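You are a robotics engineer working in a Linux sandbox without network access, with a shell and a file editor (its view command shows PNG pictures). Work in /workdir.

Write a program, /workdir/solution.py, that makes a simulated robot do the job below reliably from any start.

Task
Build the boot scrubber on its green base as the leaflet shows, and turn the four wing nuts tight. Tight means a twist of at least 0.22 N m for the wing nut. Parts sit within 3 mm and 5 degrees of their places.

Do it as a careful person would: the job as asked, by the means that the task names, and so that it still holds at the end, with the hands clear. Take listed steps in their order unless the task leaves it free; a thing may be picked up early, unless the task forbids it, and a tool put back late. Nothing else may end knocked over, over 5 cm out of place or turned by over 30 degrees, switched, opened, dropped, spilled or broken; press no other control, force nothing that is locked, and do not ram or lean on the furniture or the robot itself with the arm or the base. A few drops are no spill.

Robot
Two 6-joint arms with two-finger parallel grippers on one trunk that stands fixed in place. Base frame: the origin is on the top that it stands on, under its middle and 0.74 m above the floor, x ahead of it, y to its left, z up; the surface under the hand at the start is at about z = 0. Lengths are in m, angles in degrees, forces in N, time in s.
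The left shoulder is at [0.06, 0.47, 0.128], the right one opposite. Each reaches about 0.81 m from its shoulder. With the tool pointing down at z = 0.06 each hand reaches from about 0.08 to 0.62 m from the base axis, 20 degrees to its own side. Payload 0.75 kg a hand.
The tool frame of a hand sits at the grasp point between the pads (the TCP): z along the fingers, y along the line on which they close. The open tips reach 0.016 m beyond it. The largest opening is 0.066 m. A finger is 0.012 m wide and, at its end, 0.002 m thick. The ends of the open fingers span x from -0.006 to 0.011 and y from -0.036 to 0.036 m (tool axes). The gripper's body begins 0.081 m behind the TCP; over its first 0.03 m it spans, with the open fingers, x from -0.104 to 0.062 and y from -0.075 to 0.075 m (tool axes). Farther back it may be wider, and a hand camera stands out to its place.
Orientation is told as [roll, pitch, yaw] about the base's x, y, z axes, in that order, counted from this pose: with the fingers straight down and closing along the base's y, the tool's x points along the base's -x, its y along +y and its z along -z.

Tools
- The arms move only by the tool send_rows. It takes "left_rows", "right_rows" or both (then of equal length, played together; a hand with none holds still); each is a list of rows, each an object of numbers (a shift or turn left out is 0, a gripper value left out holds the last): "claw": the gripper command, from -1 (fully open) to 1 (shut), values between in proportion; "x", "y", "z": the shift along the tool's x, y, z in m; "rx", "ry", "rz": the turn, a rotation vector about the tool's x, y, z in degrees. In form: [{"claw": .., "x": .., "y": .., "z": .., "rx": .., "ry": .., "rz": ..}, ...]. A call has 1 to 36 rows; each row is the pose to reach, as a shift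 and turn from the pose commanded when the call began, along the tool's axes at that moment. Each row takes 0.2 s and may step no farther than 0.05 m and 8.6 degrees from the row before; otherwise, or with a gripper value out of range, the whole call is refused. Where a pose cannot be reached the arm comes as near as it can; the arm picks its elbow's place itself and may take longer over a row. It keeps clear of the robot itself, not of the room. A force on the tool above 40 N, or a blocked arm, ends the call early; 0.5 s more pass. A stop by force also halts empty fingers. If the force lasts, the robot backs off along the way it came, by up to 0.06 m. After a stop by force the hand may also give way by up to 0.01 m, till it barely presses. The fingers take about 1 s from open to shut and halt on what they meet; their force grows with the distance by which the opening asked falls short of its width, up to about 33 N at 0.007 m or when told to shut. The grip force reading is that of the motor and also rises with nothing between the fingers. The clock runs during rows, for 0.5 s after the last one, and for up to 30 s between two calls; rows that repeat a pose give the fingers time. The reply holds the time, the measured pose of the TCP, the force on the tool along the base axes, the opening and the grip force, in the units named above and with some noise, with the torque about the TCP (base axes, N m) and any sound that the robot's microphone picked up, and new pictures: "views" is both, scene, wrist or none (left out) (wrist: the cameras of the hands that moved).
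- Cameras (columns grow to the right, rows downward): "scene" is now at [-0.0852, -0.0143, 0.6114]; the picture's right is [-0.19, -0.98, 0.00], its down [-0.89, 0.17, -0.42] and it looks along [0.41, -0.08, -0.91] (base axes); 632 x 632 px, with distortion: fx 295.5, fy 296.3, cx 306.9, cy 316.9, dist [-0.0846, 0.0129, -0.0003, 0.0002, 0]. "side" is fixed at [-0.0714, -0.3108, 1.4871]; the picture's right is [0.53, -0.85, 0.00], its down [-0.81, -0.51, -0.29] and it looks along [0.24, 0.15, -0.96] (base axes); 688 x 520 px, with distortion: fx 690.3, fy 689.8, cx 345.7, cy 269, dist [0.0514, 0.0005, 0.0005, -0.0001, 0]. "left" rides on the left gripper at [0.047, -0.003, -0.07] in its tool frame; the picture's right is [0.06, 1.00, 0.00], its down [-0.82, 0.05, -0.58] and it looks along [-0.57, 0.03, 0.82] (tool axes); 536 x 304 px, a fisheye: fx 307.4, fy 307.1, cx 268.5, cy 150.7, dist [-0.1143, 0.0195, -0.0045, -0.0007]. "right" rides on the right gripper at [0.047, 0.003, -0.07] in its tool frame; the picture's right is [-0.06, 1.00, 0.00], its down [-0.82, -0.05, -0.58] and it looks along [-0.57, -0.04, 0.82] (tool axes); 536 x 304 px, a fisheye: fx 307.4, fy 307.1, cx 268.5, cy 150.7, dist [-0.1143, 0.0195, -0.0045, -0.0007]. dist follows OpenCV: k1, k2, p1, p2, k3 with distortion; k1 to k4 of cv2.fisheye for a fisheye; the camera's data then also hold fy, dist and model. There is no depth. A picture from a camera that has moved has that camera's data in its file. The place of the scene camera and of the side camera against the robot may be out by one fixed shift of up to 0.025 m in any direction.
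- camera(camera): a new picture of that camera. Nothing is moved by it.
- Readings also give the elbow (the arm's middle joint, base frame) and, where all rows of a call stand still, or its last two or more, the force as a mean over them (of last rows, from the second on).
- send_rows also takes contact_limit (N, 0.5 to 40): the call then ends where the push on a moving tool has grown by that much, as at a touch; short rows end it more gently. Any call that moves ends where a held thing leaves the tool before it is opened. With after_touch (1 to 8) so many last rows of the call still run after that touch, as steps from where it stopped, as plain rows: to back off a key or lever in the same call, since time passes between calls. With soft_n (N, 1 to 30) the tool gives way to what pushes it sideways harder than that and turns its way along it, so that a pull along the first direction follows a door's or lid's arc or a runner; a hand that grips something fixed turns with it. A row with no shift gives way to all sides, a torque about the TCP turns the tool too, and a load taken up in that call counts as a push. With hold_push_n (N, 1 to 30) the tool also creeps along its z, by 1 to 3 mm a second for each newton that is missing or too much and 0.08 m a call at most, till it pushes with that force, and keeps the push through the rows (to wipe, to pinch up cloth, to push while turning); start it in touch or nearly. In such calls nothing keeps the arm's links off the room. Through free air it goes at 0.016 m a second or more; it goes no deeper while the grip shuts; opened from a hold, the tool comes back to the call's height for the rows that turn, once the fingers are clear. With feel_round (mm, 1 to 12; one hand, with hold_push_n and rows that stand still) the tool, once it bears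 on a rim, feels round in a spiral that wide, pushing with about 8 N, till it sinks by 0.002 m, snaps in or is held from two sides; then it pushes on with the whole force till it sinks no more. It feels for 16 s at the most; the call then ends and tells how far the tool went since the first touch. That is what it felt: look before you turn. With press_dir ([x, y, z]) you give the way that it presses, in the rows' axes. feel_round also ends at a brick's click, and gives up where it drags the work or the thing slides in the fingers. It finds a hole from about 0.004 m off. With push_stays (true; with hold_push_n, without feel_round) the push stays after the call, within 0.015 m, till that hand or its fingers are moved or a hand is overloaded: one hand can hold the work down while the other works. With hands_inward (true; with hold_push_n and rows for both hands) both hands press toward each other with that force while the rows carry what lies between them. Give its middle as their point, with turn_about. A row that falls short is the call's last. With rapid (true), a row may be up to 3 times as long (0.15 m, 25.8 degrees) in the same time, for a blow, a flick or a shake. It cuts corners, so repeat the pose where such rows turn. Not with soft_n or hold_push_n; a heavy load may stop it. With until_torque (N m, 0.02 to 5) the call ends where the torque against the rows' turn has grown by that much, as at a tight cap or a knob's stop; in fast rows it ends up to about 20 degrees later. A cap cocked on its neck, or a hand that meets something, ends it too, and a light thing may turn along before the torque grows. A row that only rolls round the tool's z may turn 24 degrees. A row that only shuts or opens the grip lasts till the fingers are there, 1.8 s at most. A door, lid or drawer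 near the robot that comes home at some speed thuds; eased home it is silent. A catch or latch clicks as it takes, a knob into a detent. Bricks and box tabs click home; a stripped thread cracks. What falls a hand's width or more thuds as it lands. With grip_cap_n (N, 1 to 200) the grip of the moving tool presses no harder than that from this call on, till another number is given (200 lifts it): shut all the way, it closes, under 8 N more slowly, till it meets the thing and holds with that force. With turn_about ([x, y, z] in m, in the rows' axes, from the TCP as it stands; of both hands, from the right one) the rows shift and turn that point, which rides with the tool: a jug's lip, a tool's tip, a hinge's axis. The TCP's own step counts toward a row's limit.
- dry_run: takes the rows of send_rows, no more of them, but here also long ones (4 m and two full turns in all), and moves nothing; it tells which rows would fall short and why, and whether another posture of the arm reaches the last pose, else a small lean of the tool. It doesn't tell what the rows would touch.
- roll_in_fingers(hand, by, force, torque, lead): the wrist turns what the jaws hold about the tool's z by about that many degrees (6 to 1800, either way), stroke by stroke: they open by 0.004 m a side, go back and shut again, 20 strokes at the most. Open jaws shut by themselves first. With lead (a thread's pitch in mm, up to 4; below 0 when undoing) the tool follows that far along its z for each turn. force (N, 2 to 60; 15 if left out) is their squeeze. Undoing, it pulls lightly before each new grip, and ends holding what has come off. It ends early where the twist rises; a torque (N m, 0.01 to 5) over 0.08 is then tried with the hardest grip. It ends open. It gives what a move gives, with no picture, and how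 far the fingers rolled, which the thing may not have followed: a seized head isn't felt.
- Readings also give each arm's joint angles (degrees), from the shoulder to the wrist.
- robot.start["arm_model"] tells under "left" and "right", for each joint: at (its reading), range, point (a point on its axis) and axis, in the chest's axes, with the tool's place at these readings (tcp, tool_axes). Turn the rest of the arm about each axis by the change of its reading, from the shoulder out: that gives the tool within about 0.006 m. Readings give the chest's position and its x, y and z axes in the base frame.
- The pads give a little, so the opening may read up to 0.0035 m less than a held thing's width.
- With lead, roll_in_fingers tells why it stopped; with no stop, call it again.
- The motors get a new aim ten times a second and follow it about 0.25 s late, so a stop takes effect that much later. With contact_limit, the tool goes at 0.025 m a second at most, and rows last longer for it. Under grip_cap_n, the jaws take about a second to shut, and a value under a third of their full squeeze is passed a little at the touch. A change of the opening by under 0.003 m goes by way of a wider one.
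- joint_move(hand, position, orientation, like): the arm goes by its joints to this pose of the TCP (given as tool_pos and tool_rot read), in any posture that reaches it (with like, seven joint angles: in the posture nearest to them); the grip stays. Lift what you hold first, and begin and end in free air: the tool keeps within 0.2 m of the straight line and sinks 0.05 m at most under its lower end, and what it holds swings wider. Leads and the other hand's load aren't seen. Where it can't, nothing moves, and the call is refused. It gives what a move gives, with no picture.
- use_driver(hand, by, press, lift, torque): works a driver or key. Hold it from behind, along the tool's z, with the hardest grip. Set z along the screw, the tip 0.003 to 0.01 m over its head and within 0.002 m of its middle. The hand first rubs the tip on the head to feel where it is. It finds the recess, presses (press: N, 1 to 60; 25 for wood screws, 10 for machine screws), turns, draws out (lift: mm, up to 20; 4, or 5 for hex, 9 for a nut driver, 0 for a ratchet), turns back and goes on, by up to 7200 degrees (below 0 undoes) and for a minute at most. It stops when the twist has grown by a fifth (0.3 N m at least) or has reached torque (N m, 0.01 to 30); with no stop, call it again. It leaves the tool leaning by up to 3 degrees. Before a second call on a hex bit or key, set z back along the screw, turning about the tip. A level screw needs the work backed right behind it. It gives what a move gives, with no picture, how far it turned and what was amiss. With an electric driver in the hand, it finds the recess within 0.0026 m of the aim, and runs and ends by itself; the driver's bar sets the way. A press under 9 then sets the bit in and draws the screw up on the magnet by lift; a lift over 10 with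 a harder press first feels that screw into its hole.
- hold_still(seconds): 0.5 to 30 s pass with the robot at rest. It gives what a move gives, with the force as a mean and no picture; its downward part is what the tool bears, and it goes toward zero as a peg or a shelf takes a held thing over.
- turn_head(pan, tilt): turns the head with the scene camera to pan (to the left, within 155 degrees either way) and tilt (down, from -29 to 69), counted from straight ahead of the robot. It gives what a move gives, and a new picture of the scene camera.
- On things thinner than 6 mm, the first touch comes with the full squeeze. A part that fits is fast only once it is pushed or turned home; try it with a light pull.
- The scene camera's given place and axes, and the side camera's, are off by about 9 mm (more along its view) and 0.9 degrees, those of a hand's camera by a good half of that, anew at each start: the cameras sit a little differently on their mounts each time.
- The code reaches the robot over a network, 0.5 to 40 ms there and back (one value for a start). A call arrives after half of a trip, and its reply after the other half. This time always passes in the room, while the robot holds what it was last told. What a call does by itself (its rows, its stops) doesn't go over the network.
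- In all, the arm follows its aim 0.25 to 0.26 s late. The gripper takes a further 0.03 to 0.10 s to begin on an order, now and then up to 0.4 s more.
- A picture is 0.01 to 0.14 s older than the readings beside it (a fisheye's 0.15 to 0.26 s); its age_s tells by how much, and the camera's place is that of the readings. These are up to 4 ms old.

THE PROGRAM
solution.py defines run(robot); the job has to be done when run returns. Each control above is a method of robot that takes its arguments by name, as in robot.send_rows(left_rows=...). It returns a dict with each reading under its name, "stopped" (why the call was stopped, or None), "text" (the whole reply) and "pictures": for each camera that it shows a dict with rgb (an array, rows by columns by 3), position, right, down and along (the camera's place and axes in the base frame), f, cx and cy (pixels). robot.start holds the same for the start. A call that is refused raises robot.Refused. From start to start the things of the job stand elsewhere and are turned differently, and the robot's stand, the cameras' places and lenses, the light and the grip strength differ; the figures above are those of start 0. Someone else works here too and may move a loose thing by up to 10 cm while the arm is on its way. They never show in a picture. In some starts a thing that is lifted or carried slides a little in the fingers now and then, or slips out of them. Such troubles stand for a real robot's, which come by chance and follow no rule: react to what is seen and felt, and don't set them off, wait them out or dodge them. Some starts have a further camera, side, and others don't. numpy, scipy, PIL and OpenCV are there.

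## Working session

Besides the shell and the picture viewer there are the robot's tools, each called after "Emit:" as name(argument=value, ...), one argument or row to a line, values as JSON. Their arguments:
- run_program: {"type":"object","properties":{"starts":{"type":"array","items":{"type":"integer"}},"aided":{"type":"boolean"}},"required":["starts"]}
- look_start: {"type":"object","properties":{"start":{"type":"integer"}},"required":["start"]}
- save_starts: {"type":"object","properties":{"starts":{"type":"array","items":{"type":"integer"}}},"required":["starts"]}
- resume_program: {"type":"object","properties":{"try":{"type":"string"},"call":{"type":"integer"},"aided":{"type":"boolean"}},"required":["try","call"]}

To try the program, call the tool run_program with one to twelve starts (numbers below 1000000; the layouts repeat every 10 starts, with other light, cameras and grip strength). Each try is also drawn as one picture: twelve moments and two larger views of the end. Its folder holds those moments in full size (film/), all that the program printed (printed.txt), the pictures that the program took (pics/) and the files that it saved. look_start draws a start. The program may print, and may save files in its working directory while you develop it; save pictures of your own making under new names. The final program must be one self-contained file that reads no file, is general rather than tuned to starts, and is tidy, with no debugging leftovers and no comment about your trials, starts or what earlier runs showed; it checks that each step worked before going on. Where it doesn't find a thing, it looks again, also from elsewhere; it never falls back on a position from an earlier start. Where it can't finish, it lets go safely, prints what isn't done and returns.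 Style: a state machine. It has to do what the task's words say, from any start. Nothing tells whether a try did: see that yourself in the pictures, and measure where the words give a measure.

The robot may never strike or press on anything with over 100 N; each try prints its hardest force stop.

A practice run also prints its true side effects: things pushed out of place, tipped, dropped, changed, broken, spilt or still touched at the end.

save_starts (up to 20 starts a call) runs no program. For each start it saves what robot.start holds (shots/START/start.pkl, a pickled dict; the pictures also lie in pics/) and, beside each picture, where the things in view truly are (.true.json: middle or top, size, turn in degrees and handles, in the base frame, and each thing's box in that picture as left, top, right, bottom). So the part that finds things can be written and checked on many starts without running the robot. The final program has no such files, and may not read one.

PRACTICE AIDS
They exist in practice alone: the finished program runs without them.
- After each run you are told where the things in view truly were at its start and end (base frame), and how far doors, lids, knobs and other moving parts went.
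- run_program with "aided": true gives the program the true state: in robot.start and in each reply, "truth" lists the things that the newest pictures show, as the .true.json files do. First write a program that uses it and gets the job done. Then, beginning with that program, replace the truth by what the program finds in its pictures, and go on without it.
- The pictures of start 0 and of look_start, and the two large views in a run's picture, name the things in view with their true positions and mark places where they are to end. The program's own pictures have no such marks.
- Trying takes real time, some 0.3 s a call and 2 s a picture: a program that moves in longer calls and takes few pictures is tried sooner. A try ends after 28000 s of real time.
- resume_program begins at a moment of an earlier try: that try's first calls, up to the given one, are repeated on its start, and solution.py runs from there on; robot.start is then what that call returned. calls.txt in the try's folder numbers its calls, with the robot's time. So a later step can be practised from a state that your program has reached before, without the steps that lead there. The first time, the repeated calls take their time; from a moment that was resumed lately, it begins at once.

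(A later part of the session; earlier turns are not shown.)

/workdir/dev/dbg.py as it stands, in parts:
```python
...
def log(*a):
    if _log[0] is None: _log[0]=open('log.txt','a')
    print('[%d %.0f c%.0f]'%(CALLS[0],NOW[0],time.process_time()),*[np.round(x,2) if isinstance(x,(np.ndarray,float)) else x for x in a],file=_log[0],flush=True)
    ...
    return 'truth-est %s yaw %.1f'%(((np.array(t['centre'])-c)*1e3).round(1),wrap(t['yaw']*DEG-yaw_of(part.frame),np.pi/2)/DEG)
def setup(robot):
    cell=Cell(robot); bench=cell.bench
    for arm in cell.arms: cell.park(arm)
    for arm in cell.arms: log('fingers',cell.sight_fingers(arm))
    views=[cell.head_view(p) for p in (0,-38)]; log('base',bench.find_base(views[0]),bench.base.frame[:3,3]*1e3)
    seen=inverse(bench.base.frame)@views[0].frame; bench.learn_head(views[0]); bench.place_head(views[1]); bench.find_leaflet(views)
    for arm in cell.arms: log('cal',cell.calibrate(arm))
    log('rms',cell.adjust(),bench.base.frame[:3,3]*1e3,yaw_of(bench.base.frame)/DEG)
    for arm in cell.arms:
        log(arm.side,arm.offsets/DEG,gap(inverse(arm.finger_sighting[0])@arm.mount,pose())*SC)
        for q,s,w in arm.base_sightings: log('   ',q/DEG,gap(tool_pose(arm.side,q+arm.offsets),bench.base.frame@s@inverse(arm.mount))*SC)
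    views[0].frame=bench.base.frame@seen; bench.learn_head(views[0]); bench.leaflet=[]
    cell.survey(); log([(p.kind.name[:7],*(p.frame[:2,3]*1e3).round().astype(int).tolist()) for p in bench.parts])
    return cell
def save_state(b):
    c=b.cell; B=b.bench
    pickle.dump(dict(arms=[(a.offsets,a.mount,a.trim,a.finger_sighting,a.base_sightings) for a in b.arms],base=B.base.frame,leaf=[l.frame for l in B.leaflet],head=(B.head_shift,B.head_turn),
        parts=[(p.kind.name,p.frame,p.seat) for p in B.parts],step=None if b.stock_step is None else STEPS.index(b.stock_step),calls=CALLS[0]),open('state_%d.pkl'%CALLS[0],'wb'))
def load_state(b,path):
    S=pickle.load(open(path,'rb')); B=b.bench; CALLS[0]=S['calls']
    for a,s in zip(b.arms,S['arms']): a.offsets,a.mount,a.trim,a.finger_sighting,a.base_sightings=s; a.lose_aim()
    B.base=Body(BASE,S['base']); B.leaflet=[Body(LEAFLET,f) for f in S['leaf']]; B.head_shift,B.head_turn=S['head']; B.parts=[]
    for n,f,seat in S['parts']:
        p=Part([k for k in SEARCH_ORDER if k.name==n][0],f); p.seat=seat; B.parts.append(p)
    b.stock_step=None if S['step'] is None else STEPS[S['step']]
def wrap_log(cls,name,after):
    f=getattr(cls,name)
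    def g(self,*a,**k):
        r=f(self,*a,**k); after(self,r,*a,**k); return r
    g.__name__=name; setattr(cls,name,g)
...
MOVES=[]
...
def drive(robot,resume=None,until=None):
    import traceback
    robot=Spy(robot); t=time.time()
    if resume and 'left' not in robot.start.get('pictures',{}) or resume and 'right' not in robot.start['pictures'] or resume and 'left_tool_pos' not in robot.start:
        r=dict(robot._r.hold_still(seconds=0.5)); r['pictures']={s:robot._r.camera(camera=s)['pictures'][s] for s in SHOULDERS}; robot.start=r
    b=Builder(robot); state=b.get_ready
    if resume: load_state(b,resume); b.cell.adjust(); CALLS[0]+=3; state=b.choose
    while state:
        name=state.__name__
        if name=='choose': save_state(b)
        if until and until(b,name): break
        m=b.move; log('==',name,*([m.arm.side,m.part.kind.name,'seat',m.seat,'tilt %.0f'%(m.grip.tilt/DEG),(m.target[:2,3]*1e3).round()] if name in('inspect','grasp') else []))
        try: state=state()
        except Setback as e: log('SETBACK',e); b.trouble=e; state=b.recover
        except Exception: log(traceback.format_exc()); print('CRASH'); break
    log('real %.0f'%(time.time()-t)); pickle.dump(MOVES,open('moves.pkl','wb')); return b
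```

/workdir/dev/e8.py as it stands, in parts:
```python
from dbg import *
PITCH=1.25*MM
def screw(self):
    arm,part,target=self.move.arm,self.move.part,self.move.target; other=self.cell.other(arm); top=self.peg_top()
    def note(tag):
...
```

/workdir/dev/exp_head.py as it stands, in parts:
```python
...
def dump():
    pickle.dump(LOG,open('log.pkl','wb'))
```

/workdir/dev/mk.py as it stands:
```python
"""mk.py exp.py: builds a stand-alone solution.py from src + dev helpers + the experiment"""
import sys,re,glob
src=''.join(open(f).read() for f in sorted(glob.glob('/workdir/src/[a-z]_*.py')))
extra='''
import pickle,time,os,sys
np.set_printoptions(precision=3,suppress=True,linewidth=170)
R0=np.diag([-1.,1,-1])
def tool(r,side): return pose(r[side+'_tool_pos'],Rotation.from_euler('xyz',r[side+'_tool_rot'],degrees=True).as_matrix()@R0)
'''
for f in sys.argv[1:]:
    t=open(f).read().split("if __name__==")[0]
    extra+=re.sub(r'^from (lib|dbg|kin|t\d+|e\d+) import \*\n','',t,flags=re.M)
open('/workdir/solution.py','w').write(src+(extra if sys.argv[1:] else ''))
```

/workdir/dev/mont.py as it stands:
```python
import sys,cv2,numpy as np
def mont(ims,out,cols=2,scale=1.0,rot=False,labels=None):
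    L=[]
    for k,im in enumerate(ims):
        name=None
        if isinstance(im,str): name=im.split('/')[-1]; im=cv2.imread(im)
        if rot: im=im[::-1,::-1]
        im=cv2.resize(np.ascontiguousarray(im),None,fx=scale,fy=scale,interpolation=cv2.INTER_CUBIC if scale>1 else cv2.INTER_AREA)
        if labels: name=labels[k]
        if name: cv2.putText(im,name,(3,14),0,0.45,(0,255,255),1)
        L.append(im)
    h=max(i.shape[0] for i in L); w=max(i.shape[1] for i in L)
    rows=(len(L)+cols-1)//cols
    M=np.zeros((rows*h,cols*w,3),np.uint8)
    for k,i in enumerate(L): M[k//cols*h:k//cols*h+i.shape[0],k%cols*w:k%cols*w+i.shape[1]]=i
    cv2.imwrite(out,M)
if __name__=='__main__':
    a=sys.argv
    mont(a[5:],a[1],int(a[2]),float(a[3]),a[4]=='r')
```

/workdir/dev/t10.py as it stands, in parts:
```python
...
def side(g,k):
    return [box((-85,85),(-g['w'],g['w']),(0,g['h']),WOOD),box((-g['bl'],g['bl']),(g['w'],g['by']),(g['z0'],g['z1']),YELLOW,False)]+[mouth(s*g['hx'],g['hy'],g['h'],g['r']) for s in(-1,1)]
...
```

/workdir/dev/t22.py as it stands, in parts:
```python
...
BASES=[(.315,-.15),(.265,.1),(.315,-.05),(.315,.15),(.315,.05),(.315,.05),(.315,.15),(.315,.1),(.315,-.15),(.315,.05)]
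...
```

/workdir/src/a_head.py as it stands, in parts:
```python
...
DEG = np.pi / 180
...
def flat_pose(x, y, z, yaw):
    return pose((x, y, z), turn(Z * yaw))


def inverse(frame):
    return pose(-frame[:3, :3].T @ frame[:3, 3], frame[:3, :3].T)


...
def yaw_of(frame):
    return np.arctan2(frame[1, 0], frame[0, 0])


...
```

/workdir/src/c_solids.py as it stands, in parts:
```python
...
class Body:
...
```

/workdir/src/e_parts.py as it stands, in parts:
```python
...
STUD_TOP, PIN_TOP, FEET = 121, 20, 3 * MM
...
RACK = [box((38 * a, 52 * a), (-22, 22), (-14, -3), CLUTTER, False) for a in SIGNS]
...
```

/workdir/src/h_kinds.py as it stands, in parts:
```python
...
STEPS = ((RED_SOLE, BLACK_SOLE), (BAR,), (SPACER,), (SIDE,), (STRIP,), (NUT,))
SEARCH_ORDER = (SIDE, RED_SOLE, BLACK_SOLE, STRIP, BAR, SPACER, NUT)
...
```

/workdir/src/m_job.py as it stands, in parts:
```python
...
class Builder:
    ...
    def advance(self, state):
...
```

```bash
cd /workdir; cat src/i_bench.py src/j_cell.py
```

```text
# ---------------------------------------------------------------- what is known of the bench

ROOM = [Body([box((-100, 900), (-900, 900), (-23, -3), TABLE, False),
              box((765, 800), (-900, 900), (0, 700), CLUTTER, False)], pose()), Body(POLE, pose())]


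class Bench:
    def __init__(self):
        self.base, self.leaflet, self.racks, self.parts, self.ruled_out = None, [], [], [], []
        self.head_shift, self.head_turn = np.zeros(3), np.eye(3)
        self.unexplained = np.zeros((0, 3))

    def bodies(self, without=None):
        return ([self.base] * (self.base is not None) + self.leaflet + self.racks
                + [part for part in self.parts if part is not without])

    def seated(self):
        return [part for part in self.parts if part.seat is not None]

    def loose(self, kind):
        return [part for part in self.parts if part.kind is kind and part.seat is None]

    def free_seats(self, kind):
        taken = [part.seat for part in self.parts if part.kind is kind]
        return [seat for seat in range(len(kind.seats)) if seat not in taken]

    def seat_frame(self, kind, seat):
        return self.base.frame @ kind.seats[seat]

    def find_base(self, view):
        """Finds the base in a picture whose camera is not yet known well. True if it is there."""
        score, frame = Ground([view]).best(BASE_PATTERN, FEET)
        if score < 0.5:
            return False
        base = Body(BASE, flat_pose(*frame[:3, 3], wrap(yaw_of(frame), np.pi)))
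        support = fit([(view, base, [base])], [Belief([base], 0.02, np.array([2, 2, 5]) * DEG)], (8, 5, 3, 2))
        if share(support) < 0.4:
            return False
        self.base = Body(BASE, flat_pose(*base.frame[:2, 3], FEET, yaw_of(base.frame)))
        view.frame = self.base.frame @ inverse(base.frame) @ view.frame
        return True

    def learn_head(self, view):
        self.head_shift, self.head_turn = view.eye - view.given[:3, 3], view.given[:3, :3].T @ view.frame[:3, :3]

    def place_head(self, view):
        """Finds the pose of the head's camera. Returns the support that the base gives to it."""
        view.frame = pose(view.given[:3, 3] + self.head_shift, view.given[:3, :3] @ self.head_turn)
        built = [self.base] + self.seated()
        return fit([(view, self.base, built)], [Belief([view], 4 * MM, 0.4 * DEG)], (4, 3, 2))

    def track_base(self, view, reach, step):
        """Looks for the base within reach of its place, and moves it there with all that is on it."""
        built, start = [self.base] + self.seated(), self.base.frame
        search_pose([(view, self.base, built)], start, (reach, reach, 0, 0, 0, reach / 0.2), (step,) * 5 + (step / 0.12,))
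        for part in built[1:]:
            part.frame = self.base.frame @ inverse(start) @ part.frame
        belief = Belief(built, (step, step, 1e-5), (1e-4, 1e-4, step / 0.12))
        return share(fit([(view, self.base, built)], [belief], (4, 3, 2)))

    def find_leaflet(self, views):
        score, frame = Ground(views).best(LEAFLET_PATTERN, yaws=np.arange(-44, 45, 2) * DEG)
        if score > 0.5:
            self.leaflet = [Body(LEAFLET, frame)]
            fit([(view, *self.leaflet, self.leaflet) for view in views],
                [Belief(self.leaflet, (0.015, 0.015, 1e-4), np.array([0.1, 1, 4]) * DEG)], (8, 5, 3))

    def rule_out(self, part):
        """Forgets a part that is not where it was thought to be."""
        self.parts.remove(part)
        self.ruled_out.append(part)

    def take_stock(self, views, whole_table=True):
        """Finds the loose parts. Wide pictures replace what was known of them, near ones add to it."""
        former = [part for part in self.parts if part.seat is None and whole_table]
        self.parts = [part for part in self.parts if part not in former]
        ground = Ground(views)
        ground.explain(self.leaflet + ROOM[1:], 4)
        if whole_table:
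            ground.crop_to_table()
        ground.explain([self.base] + self.parts)
        for kind in SEARCH_ORDER:
            wanted = len(self.free_seats(kind))
            while 0 < wanted and len(self.loose(kind)) < wanted + 2 * (kind is NUT):
                score, frame = max((ground.best(kind.pattern, level) for level in {0, kind.level}),
                                   key=lambda match: match[0])
                if score < kind.least_score:
                    break
                part = Part(kind, frame)
                ground.explain([part])
                if not part.is_among(self.ruled_out, 0.015):
                    self.parts.append(part)
            for part in former:
                if part.kind is kind and len(self.loose(kind)) < wanted and not part.is_among(self.parts, 0.03):
                    self.parts.append(part)
        self.racks = self.racks or [Body(RACK, flat_pose(*part.frame[:2, 3], STRIP.level, yaw_of(part.frame)))
                                    for part in self.loose(STRIP) if len(self.loose(STRIP)) == 2]
        if whole_table:
            strange = ~np.isin(ground.layer(4 * MM), (TABLE, CLUTTER, PAPER)).reshape(ground.shape)
            cells = ground.cells[ndimage.binary_opening(strange, np.ones((3, 3))).ravel()]
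            self.unexplained = np.c_[cells, np.zeros(len(cells))]

    def still_there(self, view, part):
        """Checks a part's measured place in a picture from close above it, and refines it."""
        scene, start = self.bodies(), part.frame
        belief = Belief([part], np.array([1, 1, 0.5]) * MM, np.array([0.1, 0.1, 1]) * DEG)
        support = fit([(view, part, scene)], [belief], (8, 5, 3, 2))
        steel = part.kind in (BAR, NUT)
        if (share(support) > 0.3 and norm(gap(part.frame, start)[:3]) < 5 * MM
                and (steel or agreement(view, part, scene) > 0.2)):
            return True
        part.frame = start
        return False

    def pinpoint(self, view, part, radius):
        """Measures a loose part in a hand's picture. False if it is not within the radius of its place."""
        kind, centre = part.kind, part.frame[:3, 3]
        ground = Ground([view], centre, radius + 0.17, 2 * MM)
        ground.explain([body for body in self.bodies(part) if getattr(body, "kind", kind) is kind], 0)
        reach = radius + norm(kind.pattern.anchor)
        trials, step = [], 0.35 * kind.pattern.yaw_step
        for level in {0, kind.level}:
            score, frame = ground.best(kind.pattern, level, lambda cells: norm(cells - centre[:2]) < reach)
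            if score < kind.least_score or norm(frame[:2, 3] - centre[:2]) > radius:
                continue
            for yaw in (0, np.pi) if kind is BAR else (0,):
                trial = Part(kind, frame @ flat_pose(0, 0, 0, yaw))
                sightings = [(view, trial, self.bodies(part) + [trial])]
                search_pose(sightings, trial.frame, (0.012, 0.012, 0, 0, 0, 4 * step * (kind is not SPACER)),
                            (1.2 * MM,) * 5 + (step,))
                belief = Belief([trial], np.array([3, 3, 1]) * MM, np.array([0.3, 0.3, 6]) * DEG)
                trials.append((share(fit(sightings, [belief], (6, 4, 3, 2))), trial))
        support, trial = max(trials, key=lambda pair: pair[0], default=(0, None))
        if support >= 0.3:
            part.frame = trial.frame
        return support >= 0.3

    def free_spots(self):
        """Places on the table that are clear of all known things, with the room around each."""
        spots = np.array(list(itertools.product(np.arange(0.08, 0.5, 0.02), np.arange(-0.4, 0.41, 0.025), [0.0])))
        room = np.full(len(spots), np.inf)
        for solid, back, wire in Crowd(self.bodies() + ROOM[1:]).pieces:
            room = np.minimum(room, solid.distance(carry(back, spots + Z * max(wire[:, 2].min(), 0))))
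        if len(self.unexplained):
            room = np.minimum(room, norm(spots[:, None] - self.unexplained[::3]).min(1))
        return spots[room > 0.035], room[room > 0.035]


# ---------------------------------------------------------------- both arms and the head at the bench

SURVEY_PANS, SURVEY_TILT = (38, 0, -38), 55
SLIP = 10 * DEG


def pointing(position, heading, tilt=0.0):
    """A tool pose whose camera looks toward the heading, with the fingers leaning that way by the tilt."""
    return pose(position, turn(Z * heading) @ turn(-Y * tilt) @ DOWN)


def backed_off(tool, distance=0.055):
    return tool @ pose(-Z * distance)


def whitener(covariance, shift, tilt):
    """Weights for a measured pose, with the least doubt that its covariance does not show."""
    return np.linalg.inv(np.linalg.cholesky(covariance + np.diag(np.repeat([shift, tilt], 3) ** 2)))


class Cell:
    def __init__(self, robot):
        self.robot, self.bench = robot, Bench()
        self.arms = [Arm(robot, side) for side in SHOULDERS]
        self.held = {}

    def other(self, arm):
        return self.arms[arm is self.arms[0]]

    def moving_bodies(self, arm, joints, opening=None):
        bodies = arm.bodies(joints, opening)[3:]
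        if arm in self.held:
            part, in_hand = self.held[arm]
            tool = tool_pose(arm.side, joints)
            bodies += [Body(part.solids, tool @ pose(PAD, turn(Y * slip)) @ pose(-PAD) @ in_hand)
                       for slip in (-SLIP, SLIP)]
        return bodies

    def obstacles(self, arm, without=None):
        without = self.held[arm][0] if arm in self.held else without
        return self.bench.bodies(without) + ROOM + arm.bodies()[:1]

    def lift_off(self, arm):
        """Lifts the held part off the table, and away from an arm's foot if it lies close to one."""
        part, in_hand = self.held[arm]
        lifted = raised(backed_off(arm.tool, 0.05), 0.015)
        away = np.concatenate([part.corners() - shoulder for shoulder in SHOULDERS.values()]) * (1, 1, 0)
        away = away[norm(away).argmin()]
        slanting = pose(unit(away) * 0.035) @ lifted
        if norm(away) < 0.135 and arm.reaches(slanting):
            crowd = Crowd(self.bench.bodies(part))
            if all(crowd.clearance([Body(part.solids, tool @ in_hand), *finger_bodies(tool, arm.opening)]) > 2 * MM
                   for tool in between(arm.tool, slanting, (0.2, 0.4, 0.6, 0.8))):
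                lifted = slanting
        return arm.glide(lifted, 0.06)

    def route(self, arm, goal, opening=None):
        """Waypoints to the goal's joints that keep clear of everything, or None."""
        fixed, other = Crowd(self.obstacles(arm)), Crowd(self.other(arm).bodies())

        def room(joints):
            bodies = self.moving_bodies(arm, joints, opening)
            return min(fixed.clearance(bodies, 0.012), other.clearance(bodies, 0.03) - 0.018)

        def clear(start, end):
            fractions = np.linspace(0, 1, int(abs(end - start)[:3].max() / (3 * DEG)
                                              + abs(end - start)[3:].max() / (20 * DEG)) + 3)[1:-1]
            return all(room(start + (end - start) * fraction) >= least for fraction in fractions)

        def lifted(joints, height, reach):
            tool = tool_pose(arm.side, joints)
            outward = (tool[:3, 3] - SHOULDERS[arm.side]) * (1, 1, 0)
            spot = SHOULDERS[arm.side] * (1, 1, 0) + unit(outward) * min(norm(outward), reach)
            return joints_for(arm.side, pose(spot + Z * max(height, tool[2, 3]), tool[:3, :3]))

        least = min(0.011, room(arm.joints) - MM, max(room(goal) - MM, 2 * MM))
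        detours = [[]] + [[lifted(end, height, reach) for end in (arm.joints, goal)]
                          for height, reach in ((0.22, 0.5), (0.27, 0.4), (0.27, 0.28))]
        for detour in detours:
            points = [arm.joints, *detour, goal]
            if not np.isnan(points).any() and room(goal) >= least and all(map(clear, points, points[1:])):
                return points[1:]
        return None

    def travel(self, arm, tool, opening=None):
        goal = joints_for(arm.side, tool)
        if not arm.reaches(tool, 0):
            raise Setback("a pose is out of reach")
        route = self.route(arm, goal, opening)
        if route is None and not self.is_parked(self.other(arm)):
            self.park(self.other(arm))
            route = self.route(arm, goal, opening)
        if route is None:
            raise Setback("no clear way for the %s arm" % arm.side)
        if arm.swing(route, opening=opening):
            raise Setback("the %s arm was stopped on its way" % arm.side)

    def rest_pose(self, arm, variant=0):
        outward = np.sign(SHOULDERS[arm.side][1])
        heading, reach = ((95, 0.25), (15, 0.22))[variant]
        spot = SHOULDERS[arm.side] * (1, 1, 0) + turn(Z * outward * heading * DEG) @ X * reach
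        return pointing(spot + Z * (0.2, 0.27)[variant], outward * heading * DEG)

    def is_parked(self, arm, variant=0):
        return norm(arm.tool[:3, 3] - self.rest_pose(arm, variant)[:3, 3]) < 0.04

    def park(self, arm, variant=0):
        if not self.is_parked(arm, variant):
            route = self.route(arm, joints_for(arm.side, self.rest_pose(arm, variant)))
            if route is None or arm.swing(route):
                raise Setback("the %s arm cannot get out of the way" % arm.side)

    def head_view(self, pan, tilt=SURVEY_TILT):
        view = View(self.robot.turn_head(pan=pan, tilt=tilt)["pictures"]["scene"])
        view.screens = [body for arm in self.arms for body in arm.bodies()]
        return view

    def withdraw(self, arm):
        """Loosens the fingers unless they carry a part, and raises the hand out of whatever it is near."""
        if arm in self.held and arm.opening < EMPTY:
            del self.held[arm]
            arm.load = 0.0
        if arm not in self.held and arm.opening < WIDE_OPEN - 0.012:
            arm.set_opening(arm.opening + 0.008)
        for _ in range(9):
            if Crowd(self.obstacles(arm)).clearance(self.moving_bodies(arm, arm.joints)) > 0.015:
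                break
            ways = (raised(arm.tool, 0.02), backed_off(arm.tool, 0.02), arm.leaned(raised(arm.tool, 0.02)))
            way = next(filter(arm.reaches, ways), None)
            if way is None:
                break
            if arm.glide(way, 0.03, free=False, contact_limit=22) and arm in self.held:
                del self.held[arm]
                arm.load = 0.0
                arm.set_opening(arm.opening + 0.008)

    def survey(self, variant=0):
        """Looks over the whole table with the head."""
        for arm in self.arms:
            self.park(arm, variant)
        views = [self.head_view(pan) for pan in SURVEY_PANS]
        if share(np.concatenate([self.bench.place_head(view) for view in views])) < 0.35:
            self.follow_base(views[1])
            for view in views:
                self.bench.place_head(view)
        if not self.bench.leaflet:
            self.bench.find_leaflet(views)
        self.bench.take_stock(views)

    def follow_base(self, view):
        """Finds a base that has been moved: roughly with the head, then with a hand's camera."""
        bench = self.bench
        view.frame = pose(view.given[:3, 3] + bench.head_shift, view.given[:3, :3] @ bench.head_turn)
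        bench.track_base(view, 0.11, 4 * MM)
        arm = min(self.arms, key=lambda arm: norm(SHOULDERS[arm.side] - bench.base.frame[:3, 3]))
        if not (self.go_and_see(arm, bench.base, bench.bodies(), (0.36, 0.42, 0.48), (48, 62, 76))
                and bench.track_base(arm.look(), 0.012, 1.5 * MM) > 0.4):
            raise Setback("the base is lost")

    def comb_table(self, kinds):
        """Looks over the table, patch by patch, with the hands' cameras till a part of the kinds shows."""
        patches = np.array(list(itertools.product((0.16, 0.36, 0.56), np.arange(-0.6, 0.61, 0.2), [0.0])))
        for patch in patches[np.argsort(norm(patches - self.bench.base.frame[:3, 3] - 0.2 * X))]:
            arm = self.arms[int(patch[1] < 0)]
            crowd = Crowd(self.obstacles(arm))
            tools = [tool for tool in self.viewpoints(arm, patch, (0.3, 0.36), (75, 60, 45), range(-90, 91, 30), 25 * DEG)
                     if crowd.clearance(self.moving_bodies(arm, joints_for(arm.side, tool), WIDE_OPEN), 0.04) >= 0.04]
            if tools:
                try:
                    self.travel(arm, tools[len(tools) // 6], WIDE_OPEN)
                except Setback:
                    continue
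                self.bench.take_stock([arm.look()], whole_table=False)
                if any(map(self.bench.loose, kinds)):
                    return

    def viewpoints(self, arm, target, distances, elevations, headings, sight=27 * DEG):
        """Reachable tool poses whose camera sees the target; headings count from the arm's own."""
        outward = target - SHOULDERS[arm.side]
        for distance, elevation, heading in itertools.product(distances, elevations, headings):
            tool = pointing((0, 0, 0), np.arctan2(outward[1], outward[0]) + heading * DEG,
                            (90 - elevation) * DEG - sight)
            tool[:3, 3] = target - carry(tool, arm.mount[:3, 3] + distance * (turn(-Y * sight) @ Z))
            if arm.reaches(tool, 7 * DEG):
                yield tool

    def go_and_see(self, arm, body, scene, distances, elevations, keep_off=(), then=None, also=np.zeros((0, 3)),
                   tried=()):
        """Takes the hand's camera to where it sees as much of the body's outline as it can."""
        corners = np.r_[body.corners(), also]
        target = (corners.min(0) + corners.max(0)) / 2
        tools = [tool for sight in (18, 31)
                 for tool in self.viewpoints(arm, target, distances, elevations, range(-120, 121, 24), sight * DEG)]
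        promises = []
        for tool in tools + [arm.tool]:
            view = arm.imagine(tool)
            pixels = view.project(corners)
            fresh = all(norm(unit(view.eye - target) - unit(carry(old, arm.mount[:3, 3]) - target)) > 0.35
                        for old in tried)
            if fresh and view.shows(pixels, 14).all():
                delay = arm.effort(tool) + (0 if then is None else arm.effort(tool, joints_for(arm.side, then)))
                promises.append((np.sqrt(norm(np.ptp(pixels, axis=0))) * np.exp(-delay / 30), tool))
        fixed, moving = Crowd(self.obstacles(arm)), Crowd(keep_off)
        merits = []
        for promise, tool in sorted(promises, key=lambda pair: -pair[0]):
            bodies = self.moving_bodies(arm, joints_for(arm.side, tool), WIDE_OPEN)
            if min(moving.clearance(bodies, 0.035) - 0.015, fixed.clearance(bodies, 0.02)) > 0.019:
                edges = Edges(arm.imagine(tool), body, scene, 8)
                merits.append((promise * (edges.weight.sum() / edges.whole) ** 2, tool))
                if len(merits) >= 16:
                    break
        for _, tool in sorted(merits, key=lambda pair: -pair[0])[:3]:
            if arm.effort(tool) < 0.01 and arm.opening > WIDE_OPEN - 3 * MM:
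                return True
            route = self.route(arm, joints_for(arm.side, tool), WIDE_OPEN)
            if route is not None:
                return not arm.swing(route, opening=WIDE_OPEN)
        return False

    def sight_fingers(self, arm):
        """Finds where the hand's camera sits by looking at its own fingertips. True if they were seen."""
        sightings = []
        for opening in (0.008, 0.036, WIDE_OPEN):
            arm.send([arm.aim] * 3, opening)
            view = arm.look()
            view.frame, view.screens = arm.given_mount, []
            tips = finger_bodies(pose(), arm.opening, FINGER_TIPS)
            sightings += [(view, tip, tips) for tip in tips]
        shift = np.median([Edges(*sighting).best_shift(36)[0] for sighting in sightings], 0)
        belief = Belief([view for view, _, _ in sightings[::2]], np.array([4, 4, 8]) * MM, 0.45 * DEG)
        belief.apply(np.r_[-shift / view.focal * 0.085, np.zeros(4)])
        if share(fit(sightings, [belief], (20, 12, 7, 4, 3, 2, 2))) < 0.35:
            return False
        arm.mount = view.frame
        arm.finger_sighting = view.frame, whitener(belief.covariance, 0.15 * MM, 0.05 * DEG)
        return True

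    def sight_base(self, arm):
        """Measures the hand's camera against the base, for the adjustment."""
        base, view = self.bench.base, arm.look()
        if len(arm.base_sightings) < 2:
            yaws = yaw_of(base.frame) + np.arange(-16, 17, 1) * DEG
            score, frame = Ground([view], base.frame[:3, 3], 0.35).best(BASE_PATTERN, FEET, yaws=yaws)
            if score < 0.3:
                return False
            view.frame = base.frame @ inverse(frame) @ view.frame
            view.screens = finger_bodies(view.frame @ inverse(arm.mount), arm.opening)
        belief = Belief([view] + view.screens, 0.03, 5 * DEG)
        support = fit([(view, base, self.bench.bodies())], [belief], (14, 10, 6, 4, 3, 2))
        if share(support) < 0.45:
            return False
        arm.base_sightings.append((arm.reading, inverse(base.frame) @ view.frame,
                                   whitener(belief.covariance, 0.3 * MM, 0.05 * DEG)))
        return True

    def adjust(self):
        """Finds the joints' offsets, the cameras' mounts and the base's place that suit all sightings."""
        base = self.bench.base
        guess = np.r_[base.frame[:2, 3], FEET, yaw_of(base.frame)]

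        def misfit(values):
            terms = [(values[:4] - guess) / (0.03, 0.03, 0.7 * MM, 3 * DEG)]
            for arm, (offsets, shift) in zip(self.arms, values[4:].reshape(2, 2, 6)):
                mount, weights = arm.finger_sighting
                terms += [offsets / (np.repeat([1.5, 4.5], 3) * DEG), weights @ shift]
                for reading, seen, weights in arm.base_sightings:
                    camera = tool_pose(arm.side, reading + offsets) @ mount @ nudged(pose(), shift)
                    terms.append(weights @ gap(inverse(flat_pose(*values[:4]) @ seen) @ camera, pose()))
            return np.concatenate(terms)

        start = np.r_[guess, np.concatenate([np.r_[arm.offsets, np.zeros(6)] for arm in self.arms])]
        best = least_squares(misfit, start, x_scale=MM, max_nfev=6)
        best = least_squares(misfit, best.x, x_scale=MM, max_nfev=6, loss="soft_l1", f_scale=2)
        moved = flat_pose(*best.x[:4]) @ inverse(base.frame)
        for body in self.bench.bodies():
            body.frame = moved @ body.frame
        for arm, (offsets, shift) in zip(self.arms, best.x[4:].reshape(2, 2, 6)):
            arm.offsets, arm.mount = offsets, arm.finger_sighting[0] @ nudged(pose(), shift)
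        return np.sqrt(np.mean(best.fun ** 2))

    def calibrate(self, arm, wanted=5):
        """Looks at the base from postures that differ as much as they can."""
        target, arm.base_sightings = self.bench.base.frame[:3, 3] + Z * 0.04, []
        crowd = Crowd(self.obstacles(arm))
        tools = [tool for tool in self.viewpoints(arm, target, (0.29, 0.35), (48, 62, 76), range(-120, 121, 20))
                 if crowd.clearance(self.moving_bodies(arm, joints_for(arm.side, tool)), 0.05) >= 0.05]
        postures = np.array([joints_for(arm.side, tool) for tool in tools]) * (2, 2, 2, 1, 1, 0.6)
        novelty = -norm(postures - postures.mean(0))
        for attempt in range(min(len(tools), wanted + 4)):
            choice = novelty.argmax()
            distance = norm(postures - postures[choice])
            novelty = np.minimum(novelty, distance) if attempt else distance
            try:
                self.travel(arm, tools[choice])
            except Setback:
                continue
            if self.sight_base(arm) and len(arm.base_sightings) <= 2:
                self.adjust()
            if len(arm.base_sightings) >= wanted:
                break
        self.park(arm)
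        return len(arm.base_sightings) >= 3
```

```bash
cd /workdir; cat src/k_plan.py; cat dev/t22.py; cat dev/lib.py
```

```text
# ---------------------------------------------------------------- choosing the next move

FIRST_TWIST, LAST_TWIST = -140 * DEG, 150 * DEG


class Move:
    """One arm takes a part with a grip to a target pose: a seat on the base, or a spot on the table."""

    def __init__(self, arm, part, grip, target, seat=None, clearing=None, drag=False):
        """`clearing` is a part that this one lies in the way of. A dragged part is not lifted."""
        self.arm, self.part, self.grip, self.target, self.seat = arm, part, grip, target, seat
        self.clearing, self.drag = clearing, drag


def release_opening(grip):
    return grip.width + 4 * MM


class Planner:
    def __init__(self, cell):
        self.cell, self.bench = cell, cell.bench

    def hand_room(self, arm, crowd, tools, opening):
        """The least room that the hand has at the poses; below zero if one is out of reach."""
        if not all(map(arm.reaches, tools)):
            return -1.0
        return min(crowd.clearance(arm.bodies(joints_for(arm.side, tool), opening)[3:], 8 * MM) for tool in tools)

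    def can_take(self, arm, crowd, frame, grip):
        tool = frame @ grip.tool
        return self.hand_room(arm, crowd, [tool, backed_off(tool)], grip.opening) > 2.5 * MM

    def hover_height(self, kind, target):
        """How far over its seat a part is brought before it is lowered."""
        return max(kind.peg, 0.05) + 0.014 + FEET - target[2, 3]

    def seatings(self, arm, kind, grip, crowd):
        """Where the arm can set a part held with the grip: (cost, seat, target), best first."""
        found = []
        for seat, spin in itertools.product(self.bench.free_seats(kind), kind.turns):
            target = self.bench.seat_frame(kind, seat) @ spin
            tools = [raised(target @ grip.tool, height) for height in (0, self.hover_height(kind, target))]
            if kind is NUT:
                tools = [arm.leaned(tool) for tool in tools]
            if arm.reaches(tools[0]) and arm.reaches(raised(tools[1], 0.01 * (kind is not NUT))):
                joints = joints_for(arm.side, tools[1])
                stretch = max(0, 45 * DEG - joints[2]) / (10 * DEG)
                twist = joints[5] - arm.offsets[5] - (FIRST_TWIST if kind is NUT else 0)
                found.append((stretch + abs(twist) / (90 * DEG), seat, target, tools))
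        for cost, seat, target, tools in sorted(found, key=lambda entry: entry[0]):
            room = self.hand_room(arm, crowd, tools, release_opening(grip))
            if room > (3 * MM if kind is SPACER else 0):
                return cost, seat, target
        return None

    def direct_grips(self, kind):
        return [grip for grip in kind.grips if grip.tilt <= (0 if kind is NUT else 17 * DEG)]

    def direct(self, parts, arms):
        """The best move that takes one of the parts straight to a seat, or None."""
        best = (np.inf, None)
        for part, arm in itertools.product(parts, arms):
            crowd = Crowd(self.cell.obstacles(arm, part))
            for grip in self.direct_grips(part.kind):
                tool = part.frame @ grip.tool
                if grip.cost >= best[0] or not arm.reaches(tool):
                    continue
                cost = grip.cost + abs(joints_for(arm.side, tool)[5]) / (150 * DEG)
                if cost < best[0] and self.can_take(arm, crowd, part.frame, grip):
                    seating = self.seatings(arm, part.kind, grip, crowd)
                    if seating and cost + seating[0] < best[0]:
                        best = cost + seating[0], Move(arm, part, grip, seating[2], seating[1])
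        return best[1]

    def spot_for(self, arm, part, grip, onward=True, away_from=None):
        """A pose on the table where the arm can put the part, and from where it can go on to a seat."""
        crowds = {each: Crowd(self.cell.obstacles(each, part)) for each in self.cell.arms}
        things = Crowd(self.bench.bodies(part) + ROOM[1:] + [each.bodies()[0] for each in self.cell.arms])
        takers = [(each, hold) for each in self.cell.arms for hold in self.direct_grips(part.kind)[:12]
                  if onward and self.seatings(each, part.kind, hold, crowds[each])]
        spots, room = self.bench.free_spots()
        stretch = [norm(spots - SHOULDERS[each.side]) for each in {arm, *(each for each, _ in takers[:1])}]
        cost = np.maximum(np.max(stretch, 0), 0.42) + 0.2 * norm(spots - part.frame[:3, 3]) - np.minimum(room, 0.08)
        if away_from is not None:
            cost += norm(spots - away_from.frame[:3, 3]) < 0.2
        for spot in spots[np.argsort(cost)[:70]]:
            frames = [flat_pose(*spot, yaw) for yaw in np.arange(0, 360, 22.5) * DEG]
            frames = [frame for frame in frames if arm.reaches(frame @ grip.tool, 5 * DEG)]
            for frame in sorted(frames, key=lambda frame: abs(joints_for(arm.side, frame @ grip.tool)[3:] * (1, 0, 1)).sum()):
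                if (things.clearance([Body(part.solids, frame)], 0.02) >= 0.018
                        and self.can_take(arm, crowds[arm], frame, grip)
                        and (not onward or any(each.reaches(frame @ hold.tool, 9 * DEG)
                                               and self.can_take(each, crowds[each], frame, hold)
                                               for each, hold in takers))):
                    return frame
        return None

    def relay(self, parts, arms, clearing=None):
        """A move that brings one of the parts to a better place on the table, or None."""
        takes = [(grip.cost + abs(joints_for(arm.side, part.frame @ grip.tool)[5]) / (150 * DEG), arm, part, grip)
                 for part, arm in itertools.product(parts, arms) for grip in part.kind.grips
                 if arm.reaches(part.frame @ grip.tool)]
        crowds = {(arm, part): Crowd(self.cell.obstacles(arm, part)) for part in parts for arm in arms}
        possible = (take[1:] for take in sorted(takes, key=lambda take: take[0])
                    if self.can_take(take[1], crowds[take[1:3]], take[2].frame, take[3]))
        for arm, part, grip in itertools.islice(possible, 4):
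            target = self.spot_for(arm, part, grip, clearing is None, clearing)
            if target is not None:
                return Move(arm, part, grip, target, clearing=clearing)
        return None

    def clear_way(self, parts, arms):
        """A move that takes away a loose part which keeps the hands from one of the parts, or None."""
        for part, other in itertools.product(parts, self.bench.parts):
            if other is not part and other.seat is None and Crowd([other]).clearance([part], 0.06) < 0.06:
                crowds = {arm: Crowd([body for body in self.cell.obstacles(arm, part) if body is not other])
                          for arm in arms}
                if any(arm.reaches(part.frame @ grip.tool) and self.can_take(arm, crowds[arm], part.frame, grip)
                       for arm in arms for grip in part.kind.grips):
                    move = self.relay([other], self.cell.arms, part)
                    if move:
                        return move
        return None

    def best_move(self, parts, arms, clearing=None):
        if clearing is not None:
            return self.relay(parts, arms, clearing)
        return self.direct(parts, arms) or self.relay(parts, arms) or self.clear_way(parts, arms)


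# offline planner check on the true layouts
from t15 import *
BASES=[(.315,-.15),(.265,.1),(.315,-.05),(.315,.15),(.315,.05),(.315,.05),(.315,.15),(.315,.1),(.315,-.15),(.315,.05)]
LEAF=[(.562,-.422,1.3),(.515,-.239,2),(.563,-.358,2),(.569,-.205,-4),(.555,-.237,3.6),(.566,-.235,2.6),(.568,-.177,1.2),(.556,-.252,4.9),(.574,-.463,1.2),(.527,-.291,4.7)]
class R: pass
def layout(n):
    r=R(); r.start=pickle.load(open('../shots/%d/start.pkl'%n,'rb')); b=Builder(r); B=b.bench
    B.base=Body(BASE,flat_pose(*BASES[n],0,0)); B.leaflet=[Body(LEAFLET,flat_pose(*LEAF[n][:2],0,LEAF[n][2]*DEG))]
    T={}
    for f in glob.glob('../shots/%d/pics/*.true.json'%n)+glob.glob('../shots/%d/pics/*.true.json'%(n+10)):
        j=json.load(open(f))
        for t in (j if isinstance(j,list) else j['things']): T[t['name'],round(t['centre'][0],2),round(t['centre'][1],2)]=t
    for t in T.values():
        k=[k for k in SEARCH_ORDER if k.name in t['name']]
        if k and all(norm(p.frame[:2,3]-body_of(t,1).frame[:2,3])>0.02 for p in B.parts): B.parts.append(Part(k[0],body_of(t,1).frame))
    for a in b.arms: a.reading=joints_for(a.side,b.cell.rest_pose(a))
    return b
if __name__=='__main__':
  for n in map(int,sys.argv[1:] or range(10)):
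    b=layout(n); B=b.bench; out=[]; t0=time.time()
    for step in STEPS:
        for i in range(12):
            parts=[p for k in step for p in B.loose(k)]
            if not parts: break
            m=b.planner.best_move(parts,b.arms)
            if m is None:
                out.append('NONE%s'%[(p.kind.name[:3],*p.frame[:2,3].round(3).tolist(),round(yaw_of(p.frame)/DEG)) for p in parts])
                for p in parts: p.seat=B.free_seats(p.kind)[0]; p.frame=B.seat_frame(p.kind,p.seat)
                break
            out.append('%s%s%s%s'%(m.part.kind.name[:3],m.arm.side[0].upper(),'%.0f'%(m.grip.tilt/DEG) if m.grip.tilt else '','' if m.seat is not None else '>(%.2f,%.2f)'%tuple(m.target[:2,3])))
            m.part.frame,m.part.seat=m.target,m.seat
    print(n,len(B.parts),'%.1fs'%(time.time()-t0),' '.join(out))
import glob,pickle,os,sys,json,time
SRC='/workdir/src'
def source(upto='z'):
    return ''.join(open(f).read() for f in sorted(glob.glob(SRC+'/[a-z]_*.py')) if os.path.basename(f)[0]<=upto)
for _f in sorted(glob.glob(SRC+'/[a-z]_*.py')): exec(compile(open(_f).read(),_f,'exec'))
np.set_printoptions(precision=3,suppress=True,linewidth=170)
from mont import mont
def draw(view,bodies,scene,scale=2,reach=2,crop=None,gamma=1.0):
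    im=np.clip((view.rgb[...,::-1]/255)**gamma*255,0,255).astype(np.uint8)
    im=cv2.resize(im,None,fx=scale,fy=scale,interpolation=cv2.INTER_CUBIC)
    for b in bodies:
        e=Edges(view,b,scene)
        if not len(e.points): continue
        off,tr=e.search(reach)
        for p,o,t in zip(e.pixels,off,tr):
            c=(0,255,0) if t>0.25 and abs(o)<0.5 else (0,255,255) if t>0.25 and abs(o)<1 else (0,0,255) if t>0.25 else (255,0,255)
            q=(p+0.5)*scale-0.5
            cv2.circle(im,(int(q[0]*8),int(q[1]*8)),8,c,-1,cv2.LINE_AA,3)
    if crop is not None:
        x0,y0,x1,y1=[max(0,int(c*scale)) for c in crop]; im=im[y0:y1,x0:x1]
    return im
R0=np.diag([-1.,1,-1])
def tool(r,side): return pose(r[side+'_tool_pos'],Rotation.from_euler('xyz',r[side+'_tool_rot'],degrees=True).as_matrix()@R0)
PAL=np.array([(200,200,200),(0,160,0),(60,140,220),(0,0,0),(0,0,255),(0,255,255),(80,80,80),(255,0,255),(255,255,255),(255,120,0),(255,120,0),(255,120,0)],np.uint8)
```

```bash
cd /workdir/dev; cat ed.py; cat t15.py | head -30; python3 - <<'E'
from ed import *
import re
t=open('dbg.py').read()
a=t.index('def setup(robot):'); b=t.index('def save_state(b):')
t=t[:a]+t[b:]
t=t.replace("step=None if b.stock_step is None else STEPS.index(b.stock_step)","racks=[r.frame for r in B.racks],unexplained=B.unexplained,step=None if b.surveyed_for is None else [k.name for k in b.surveyed_for]")
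t=t.replace("    b.stock_step=None if S['step'] is None else STEPS[S['step']]","    b.surveyed_for=[k for k in SEARCH_ORDER if k.name in S['step']] if isinstance(S['step'],list) else None; b.ready=True\n    B.racks=[Body(RACK,f) for f in S.get('racks',[])]; B.unexplained=S.get('unexplained',B.unexplained)")
a=t.index("        m=b.move; log('==',name")
t=t[:a]+'''        m=b.move; log('==',name,*([m.arm.side,m.part.kind.name,'seat',m.seat,'tilt %.0f'%(m.grip.tilt/DEG),'at',(m.part.frame[:3,3]*1e3).round(),round(yaw_of(m.part.frame)/DEG),'to',(m.target[:2,3]*1e3).round()] if name in('inspect','grasp','draw_near') else []))
        def logged():
            try: return state()
            except Exception as e:
                log('SETBACK',name,repr(e),'' if isinstance(e,Setback) else traceback.format_exc()); raise
        logged.__name__=name
        try:
            if name in('finish','report'): state=b.advance(state)
            else: state=b.advance(logged)
        except Exception: print('CRASH',traceback.format_exc()[-300:]); break
    print('t %.0f calls %d'%(NOW[0],CALLS[0]))
    log('real %.0f'%(time.time()-t)); pickle.dump(MOVES,open('moves.pkl','wb')); return b
wrap_log(Builder,'twist_torque',lambda b,r:log('    torque',r,'J6 %.1f'%(b.move.arm.reading[5]/DEG),'z %.1f'%((b.move.arm.tool@inverse(b.move.grip.tool)-b.move.target)[2,3]*1e3),'o %.1f'%(b.move.arm.opening*1e3),'F',b.move.arm.reply[b.move.arm.side+'_wrist_force']))
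wrap_log(Bench,'still_there',lambda B,r,*a:log('  still_there',r))
wrap_log(Bench,'pinpoint',lambda B,r,v,p,*a:log('  pinpoint',r,(p.frame[:3,3]*1e3).round(1),round(yaw_of(p.frame)/DEG,1)))
wrap_log(Builder,'on_pegs',lambda b,r:log('  on_pegs',r))
wrap_log(Builder,'feel_around',lambda b,r,*a:log('  FEEL',a))
wrap_log(Arm,'set_opening',lambda a,r,o:log('     open',a.side[0],'%.1f -> %.1f'%(o*1e3,r*1e3)))
wrap_log(Cell,'go_and_see',lambda c,r,arm,*a,**k:log('  go_and_see',arm.side[0],r))
'''
open('dbg.py','w').write(t)
open('e10.py','w').write('''from dbg import *
RESUME=None
def run(robot): drive(robot,RESUME)
''')
t=open('t22.py').read().replace("flat_pose(*BASES[n],0,0)","flat_pose(*BASES[n],FEET,0)")
open('t22.py','w').write(t)
E
python3 mk.py dbg.py e10.py; cd ..; python3 -c "import solution"; cd dev; time python3 t22.py
```

```text
def sub(f,*pairs):
    f='/workdir/'+f; s=open(f).read()
    for a,b in zip(pairs[::2],pairs[1::2]):
        assert a in s,(f,a); s=s.replace(a,b)
    open(f,'w').write(s)
def between(f,a,b,new):
    f='/workdir/'+f; s=open(f).read(); i=s.index(a); j=s.index(b,i+1) if b else len(s); open(f,'w').write(s[:i]+new+s[j:])
from lib import *
def body_of(t,flip=0):
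    c=np.array(t['centre']); y=t['yaw']*DEG; n=t['name']; z=t['foot_top_z'][0]
    if 'sole' in n: return Body(sole_brush(RED if 'red' in n else BLACK),flat_pose(c[0],c[1],z,y+np.pi/2))
    if 'strip' in n: return Body(COVER_STRIP,flat_pose(c[0],c[1],z,y+np.pi/2))
    if 'side' in n: return Body(SIDE_BRUSH,flat_pose(c[0],c[1],z,y-np.pi/2)@pose((0,-0.0145,0)))
    return Body({'scraper bar':SCRAPER_BAR,'spacer tube':SPACER_TUBE,'wing nut':WING_NUT}[n],flat_pose(c[0],c[1],z,y+flip*np.pi))
def feats(rgb,table):
    l=np.log((rgb+12)/(table+12)); return np.stack([l.mean(-1),l[...,0]-l[...,1],l[...,1]-l[...,2]],-1)
if __name__=='__main__':
    D={m:[] for m in range(11)}; ims=[]
    for f in sorted(glob.glob('../runs/00[56]_start2*/log.pkl')):
        L=pickle.load(open(f,'rb')); truth=L[0][2]['truth']
        bodies=[body_of(t,1) for t in truth]
        for r in [l[2] for l in L if l[0]=='scene'][:2]:
            v=View(r['pictures']['scene'])
            sc=0
            for b in bodies:
                e=Edges(v,b,bodies)
                if len(e.points):
                    st=np.arange(-20,21,1.); sh=np.array(list(itertools.product(st,st))); sc=sc+e.weight@np.minimum(e.response(e.pixels[:,None]+sh),20)
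            a,b=v.rays([v.centre,v.centre+sh[sc.argmax()]]); v.frame=nudged(v.frame,np.r_[0,0,0,np.cross(b,a)])
            fit([v],bodies,bodies,[Belief(v,0.02,2*DEG)],(6,4,3,2))
            print(f[-10:-8],gap(v.frame,v.given)*[1e3,1e3,1e3,57.3,57.3,57.3],v.focal,v.rgb.shape)
            h,w=v.rgb.shape[:2]; px=np.mgrid[:h,:w][::-1].reshape(2,-1).T.astype(float); P=v.on_level(px,0)
            on=(P[:,0]>0.1)&(P[:,0]<0.48)&(abs(P[:,1])<0.36)
            table=np.median(v.rgb.reshape(-1,3)[on],0); F=feats(v.rgb,table)
            _,M=cast(bodies,v.eye,v.rays(px)); M=M.reshape(h,w)
            for m in range(11):
                k=cv2.erode((M==m).astype(np.uint8),np.ones((2,2)))>0
0 16 1.4s blaR redR16 redL>(0.14,0.00) redR blaL>(0.14,0.00) blaR scrL16 scrL>(0.14,0.00) scrR spaR spaR spaR spaR16 sidR8 sidR covR covR winR winR8>(0.44,-0.38) winR
1 16 1.0s blaL redL blaL redL scrL scrL spaR spaL spaR spaR>(0.12,0.00) spaL sidR sidR>(0.10,0.00) sidL covR covR>(0.10,0.00) covL winL winL8>(0.40,0.33) winL
2 16 1.3s blaL redL redL16 NONE[('bla', 0.688, 0.126, 58)] scrL8 scrL16 spaR spaR spaR8 spaR>(0.14,0.00) spaL sidR sidR8>(0.14,0.00) sidL covR covR>(0.14,0.00) covL winR winR
3 16 1.5s redL blaL blaL redL scrL scrL spaR8 spaL16 spaR16 spaR>(0.14,0.00) spaL sidL sidR8 covR16 covR>(0.14,0.00) covL winR winR16>(0.14,0.00) winL
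4 16 1.0s redL blaL redL blaL scrL scrL8 spaR spaL spaR spaL26>(0.40,0.28) spaL sidR sidR>(0.14,0.00) sidL covR covR>(0.14,0.00) covL winL8>(0.40,0.28) winL winL16>(0.40,0.28) winL
5 16 0.9s blaL redL redL blaL scrL scrL spaL8 spaR8 spaL16 spaL26>(0.14,0.00) spaR sidR sidR26>(0.14,0.00) sidL covR covR>(0.14,0.00) covL winL winR16>(0.14,0.00) winR
6 16 1.7s blaL redL redL blaL8 scrL scrL8 spaR8 spaL16 spaR16 spaR>(0.14,0.00) spaL sidL8 sidR8 covR16 covR>(0.14,0.00) covL winR winR>(0.14,0.00) winL
7 16 1.5s redL blaL redL blaL scrL scrL spaR spaR8 spaL16 spaR>(0.14,0.00) spaL sidR NONE[('sid', 0.321, -0.071, 178)] covR covR>(0.14,0.00) covL winL winR
8 16 1.7s blaR8 blaL>(0.14,0.00) blaR redL>(0.14,0.00) redR redL>(0.14,0.00) redR scrL16 scrL36>(0.14,0.00) scrR spaR spaR spaR spaR8 sidR8 sidR covR covR winR winR8>(0.44,-0.38) winR
9 16 0.7s blaL redL blaL redL scrL scrL spaR spaR spaL8 spaL26>(0.40,0.28) spaL sidR sidR>(0.14,0.00) sidL covR covR>(0.14,0.00) covL winL winL8>(0.40,0.28) winL
real	0m13.916s
user	0m13.333s
sys	0m0.075s
```

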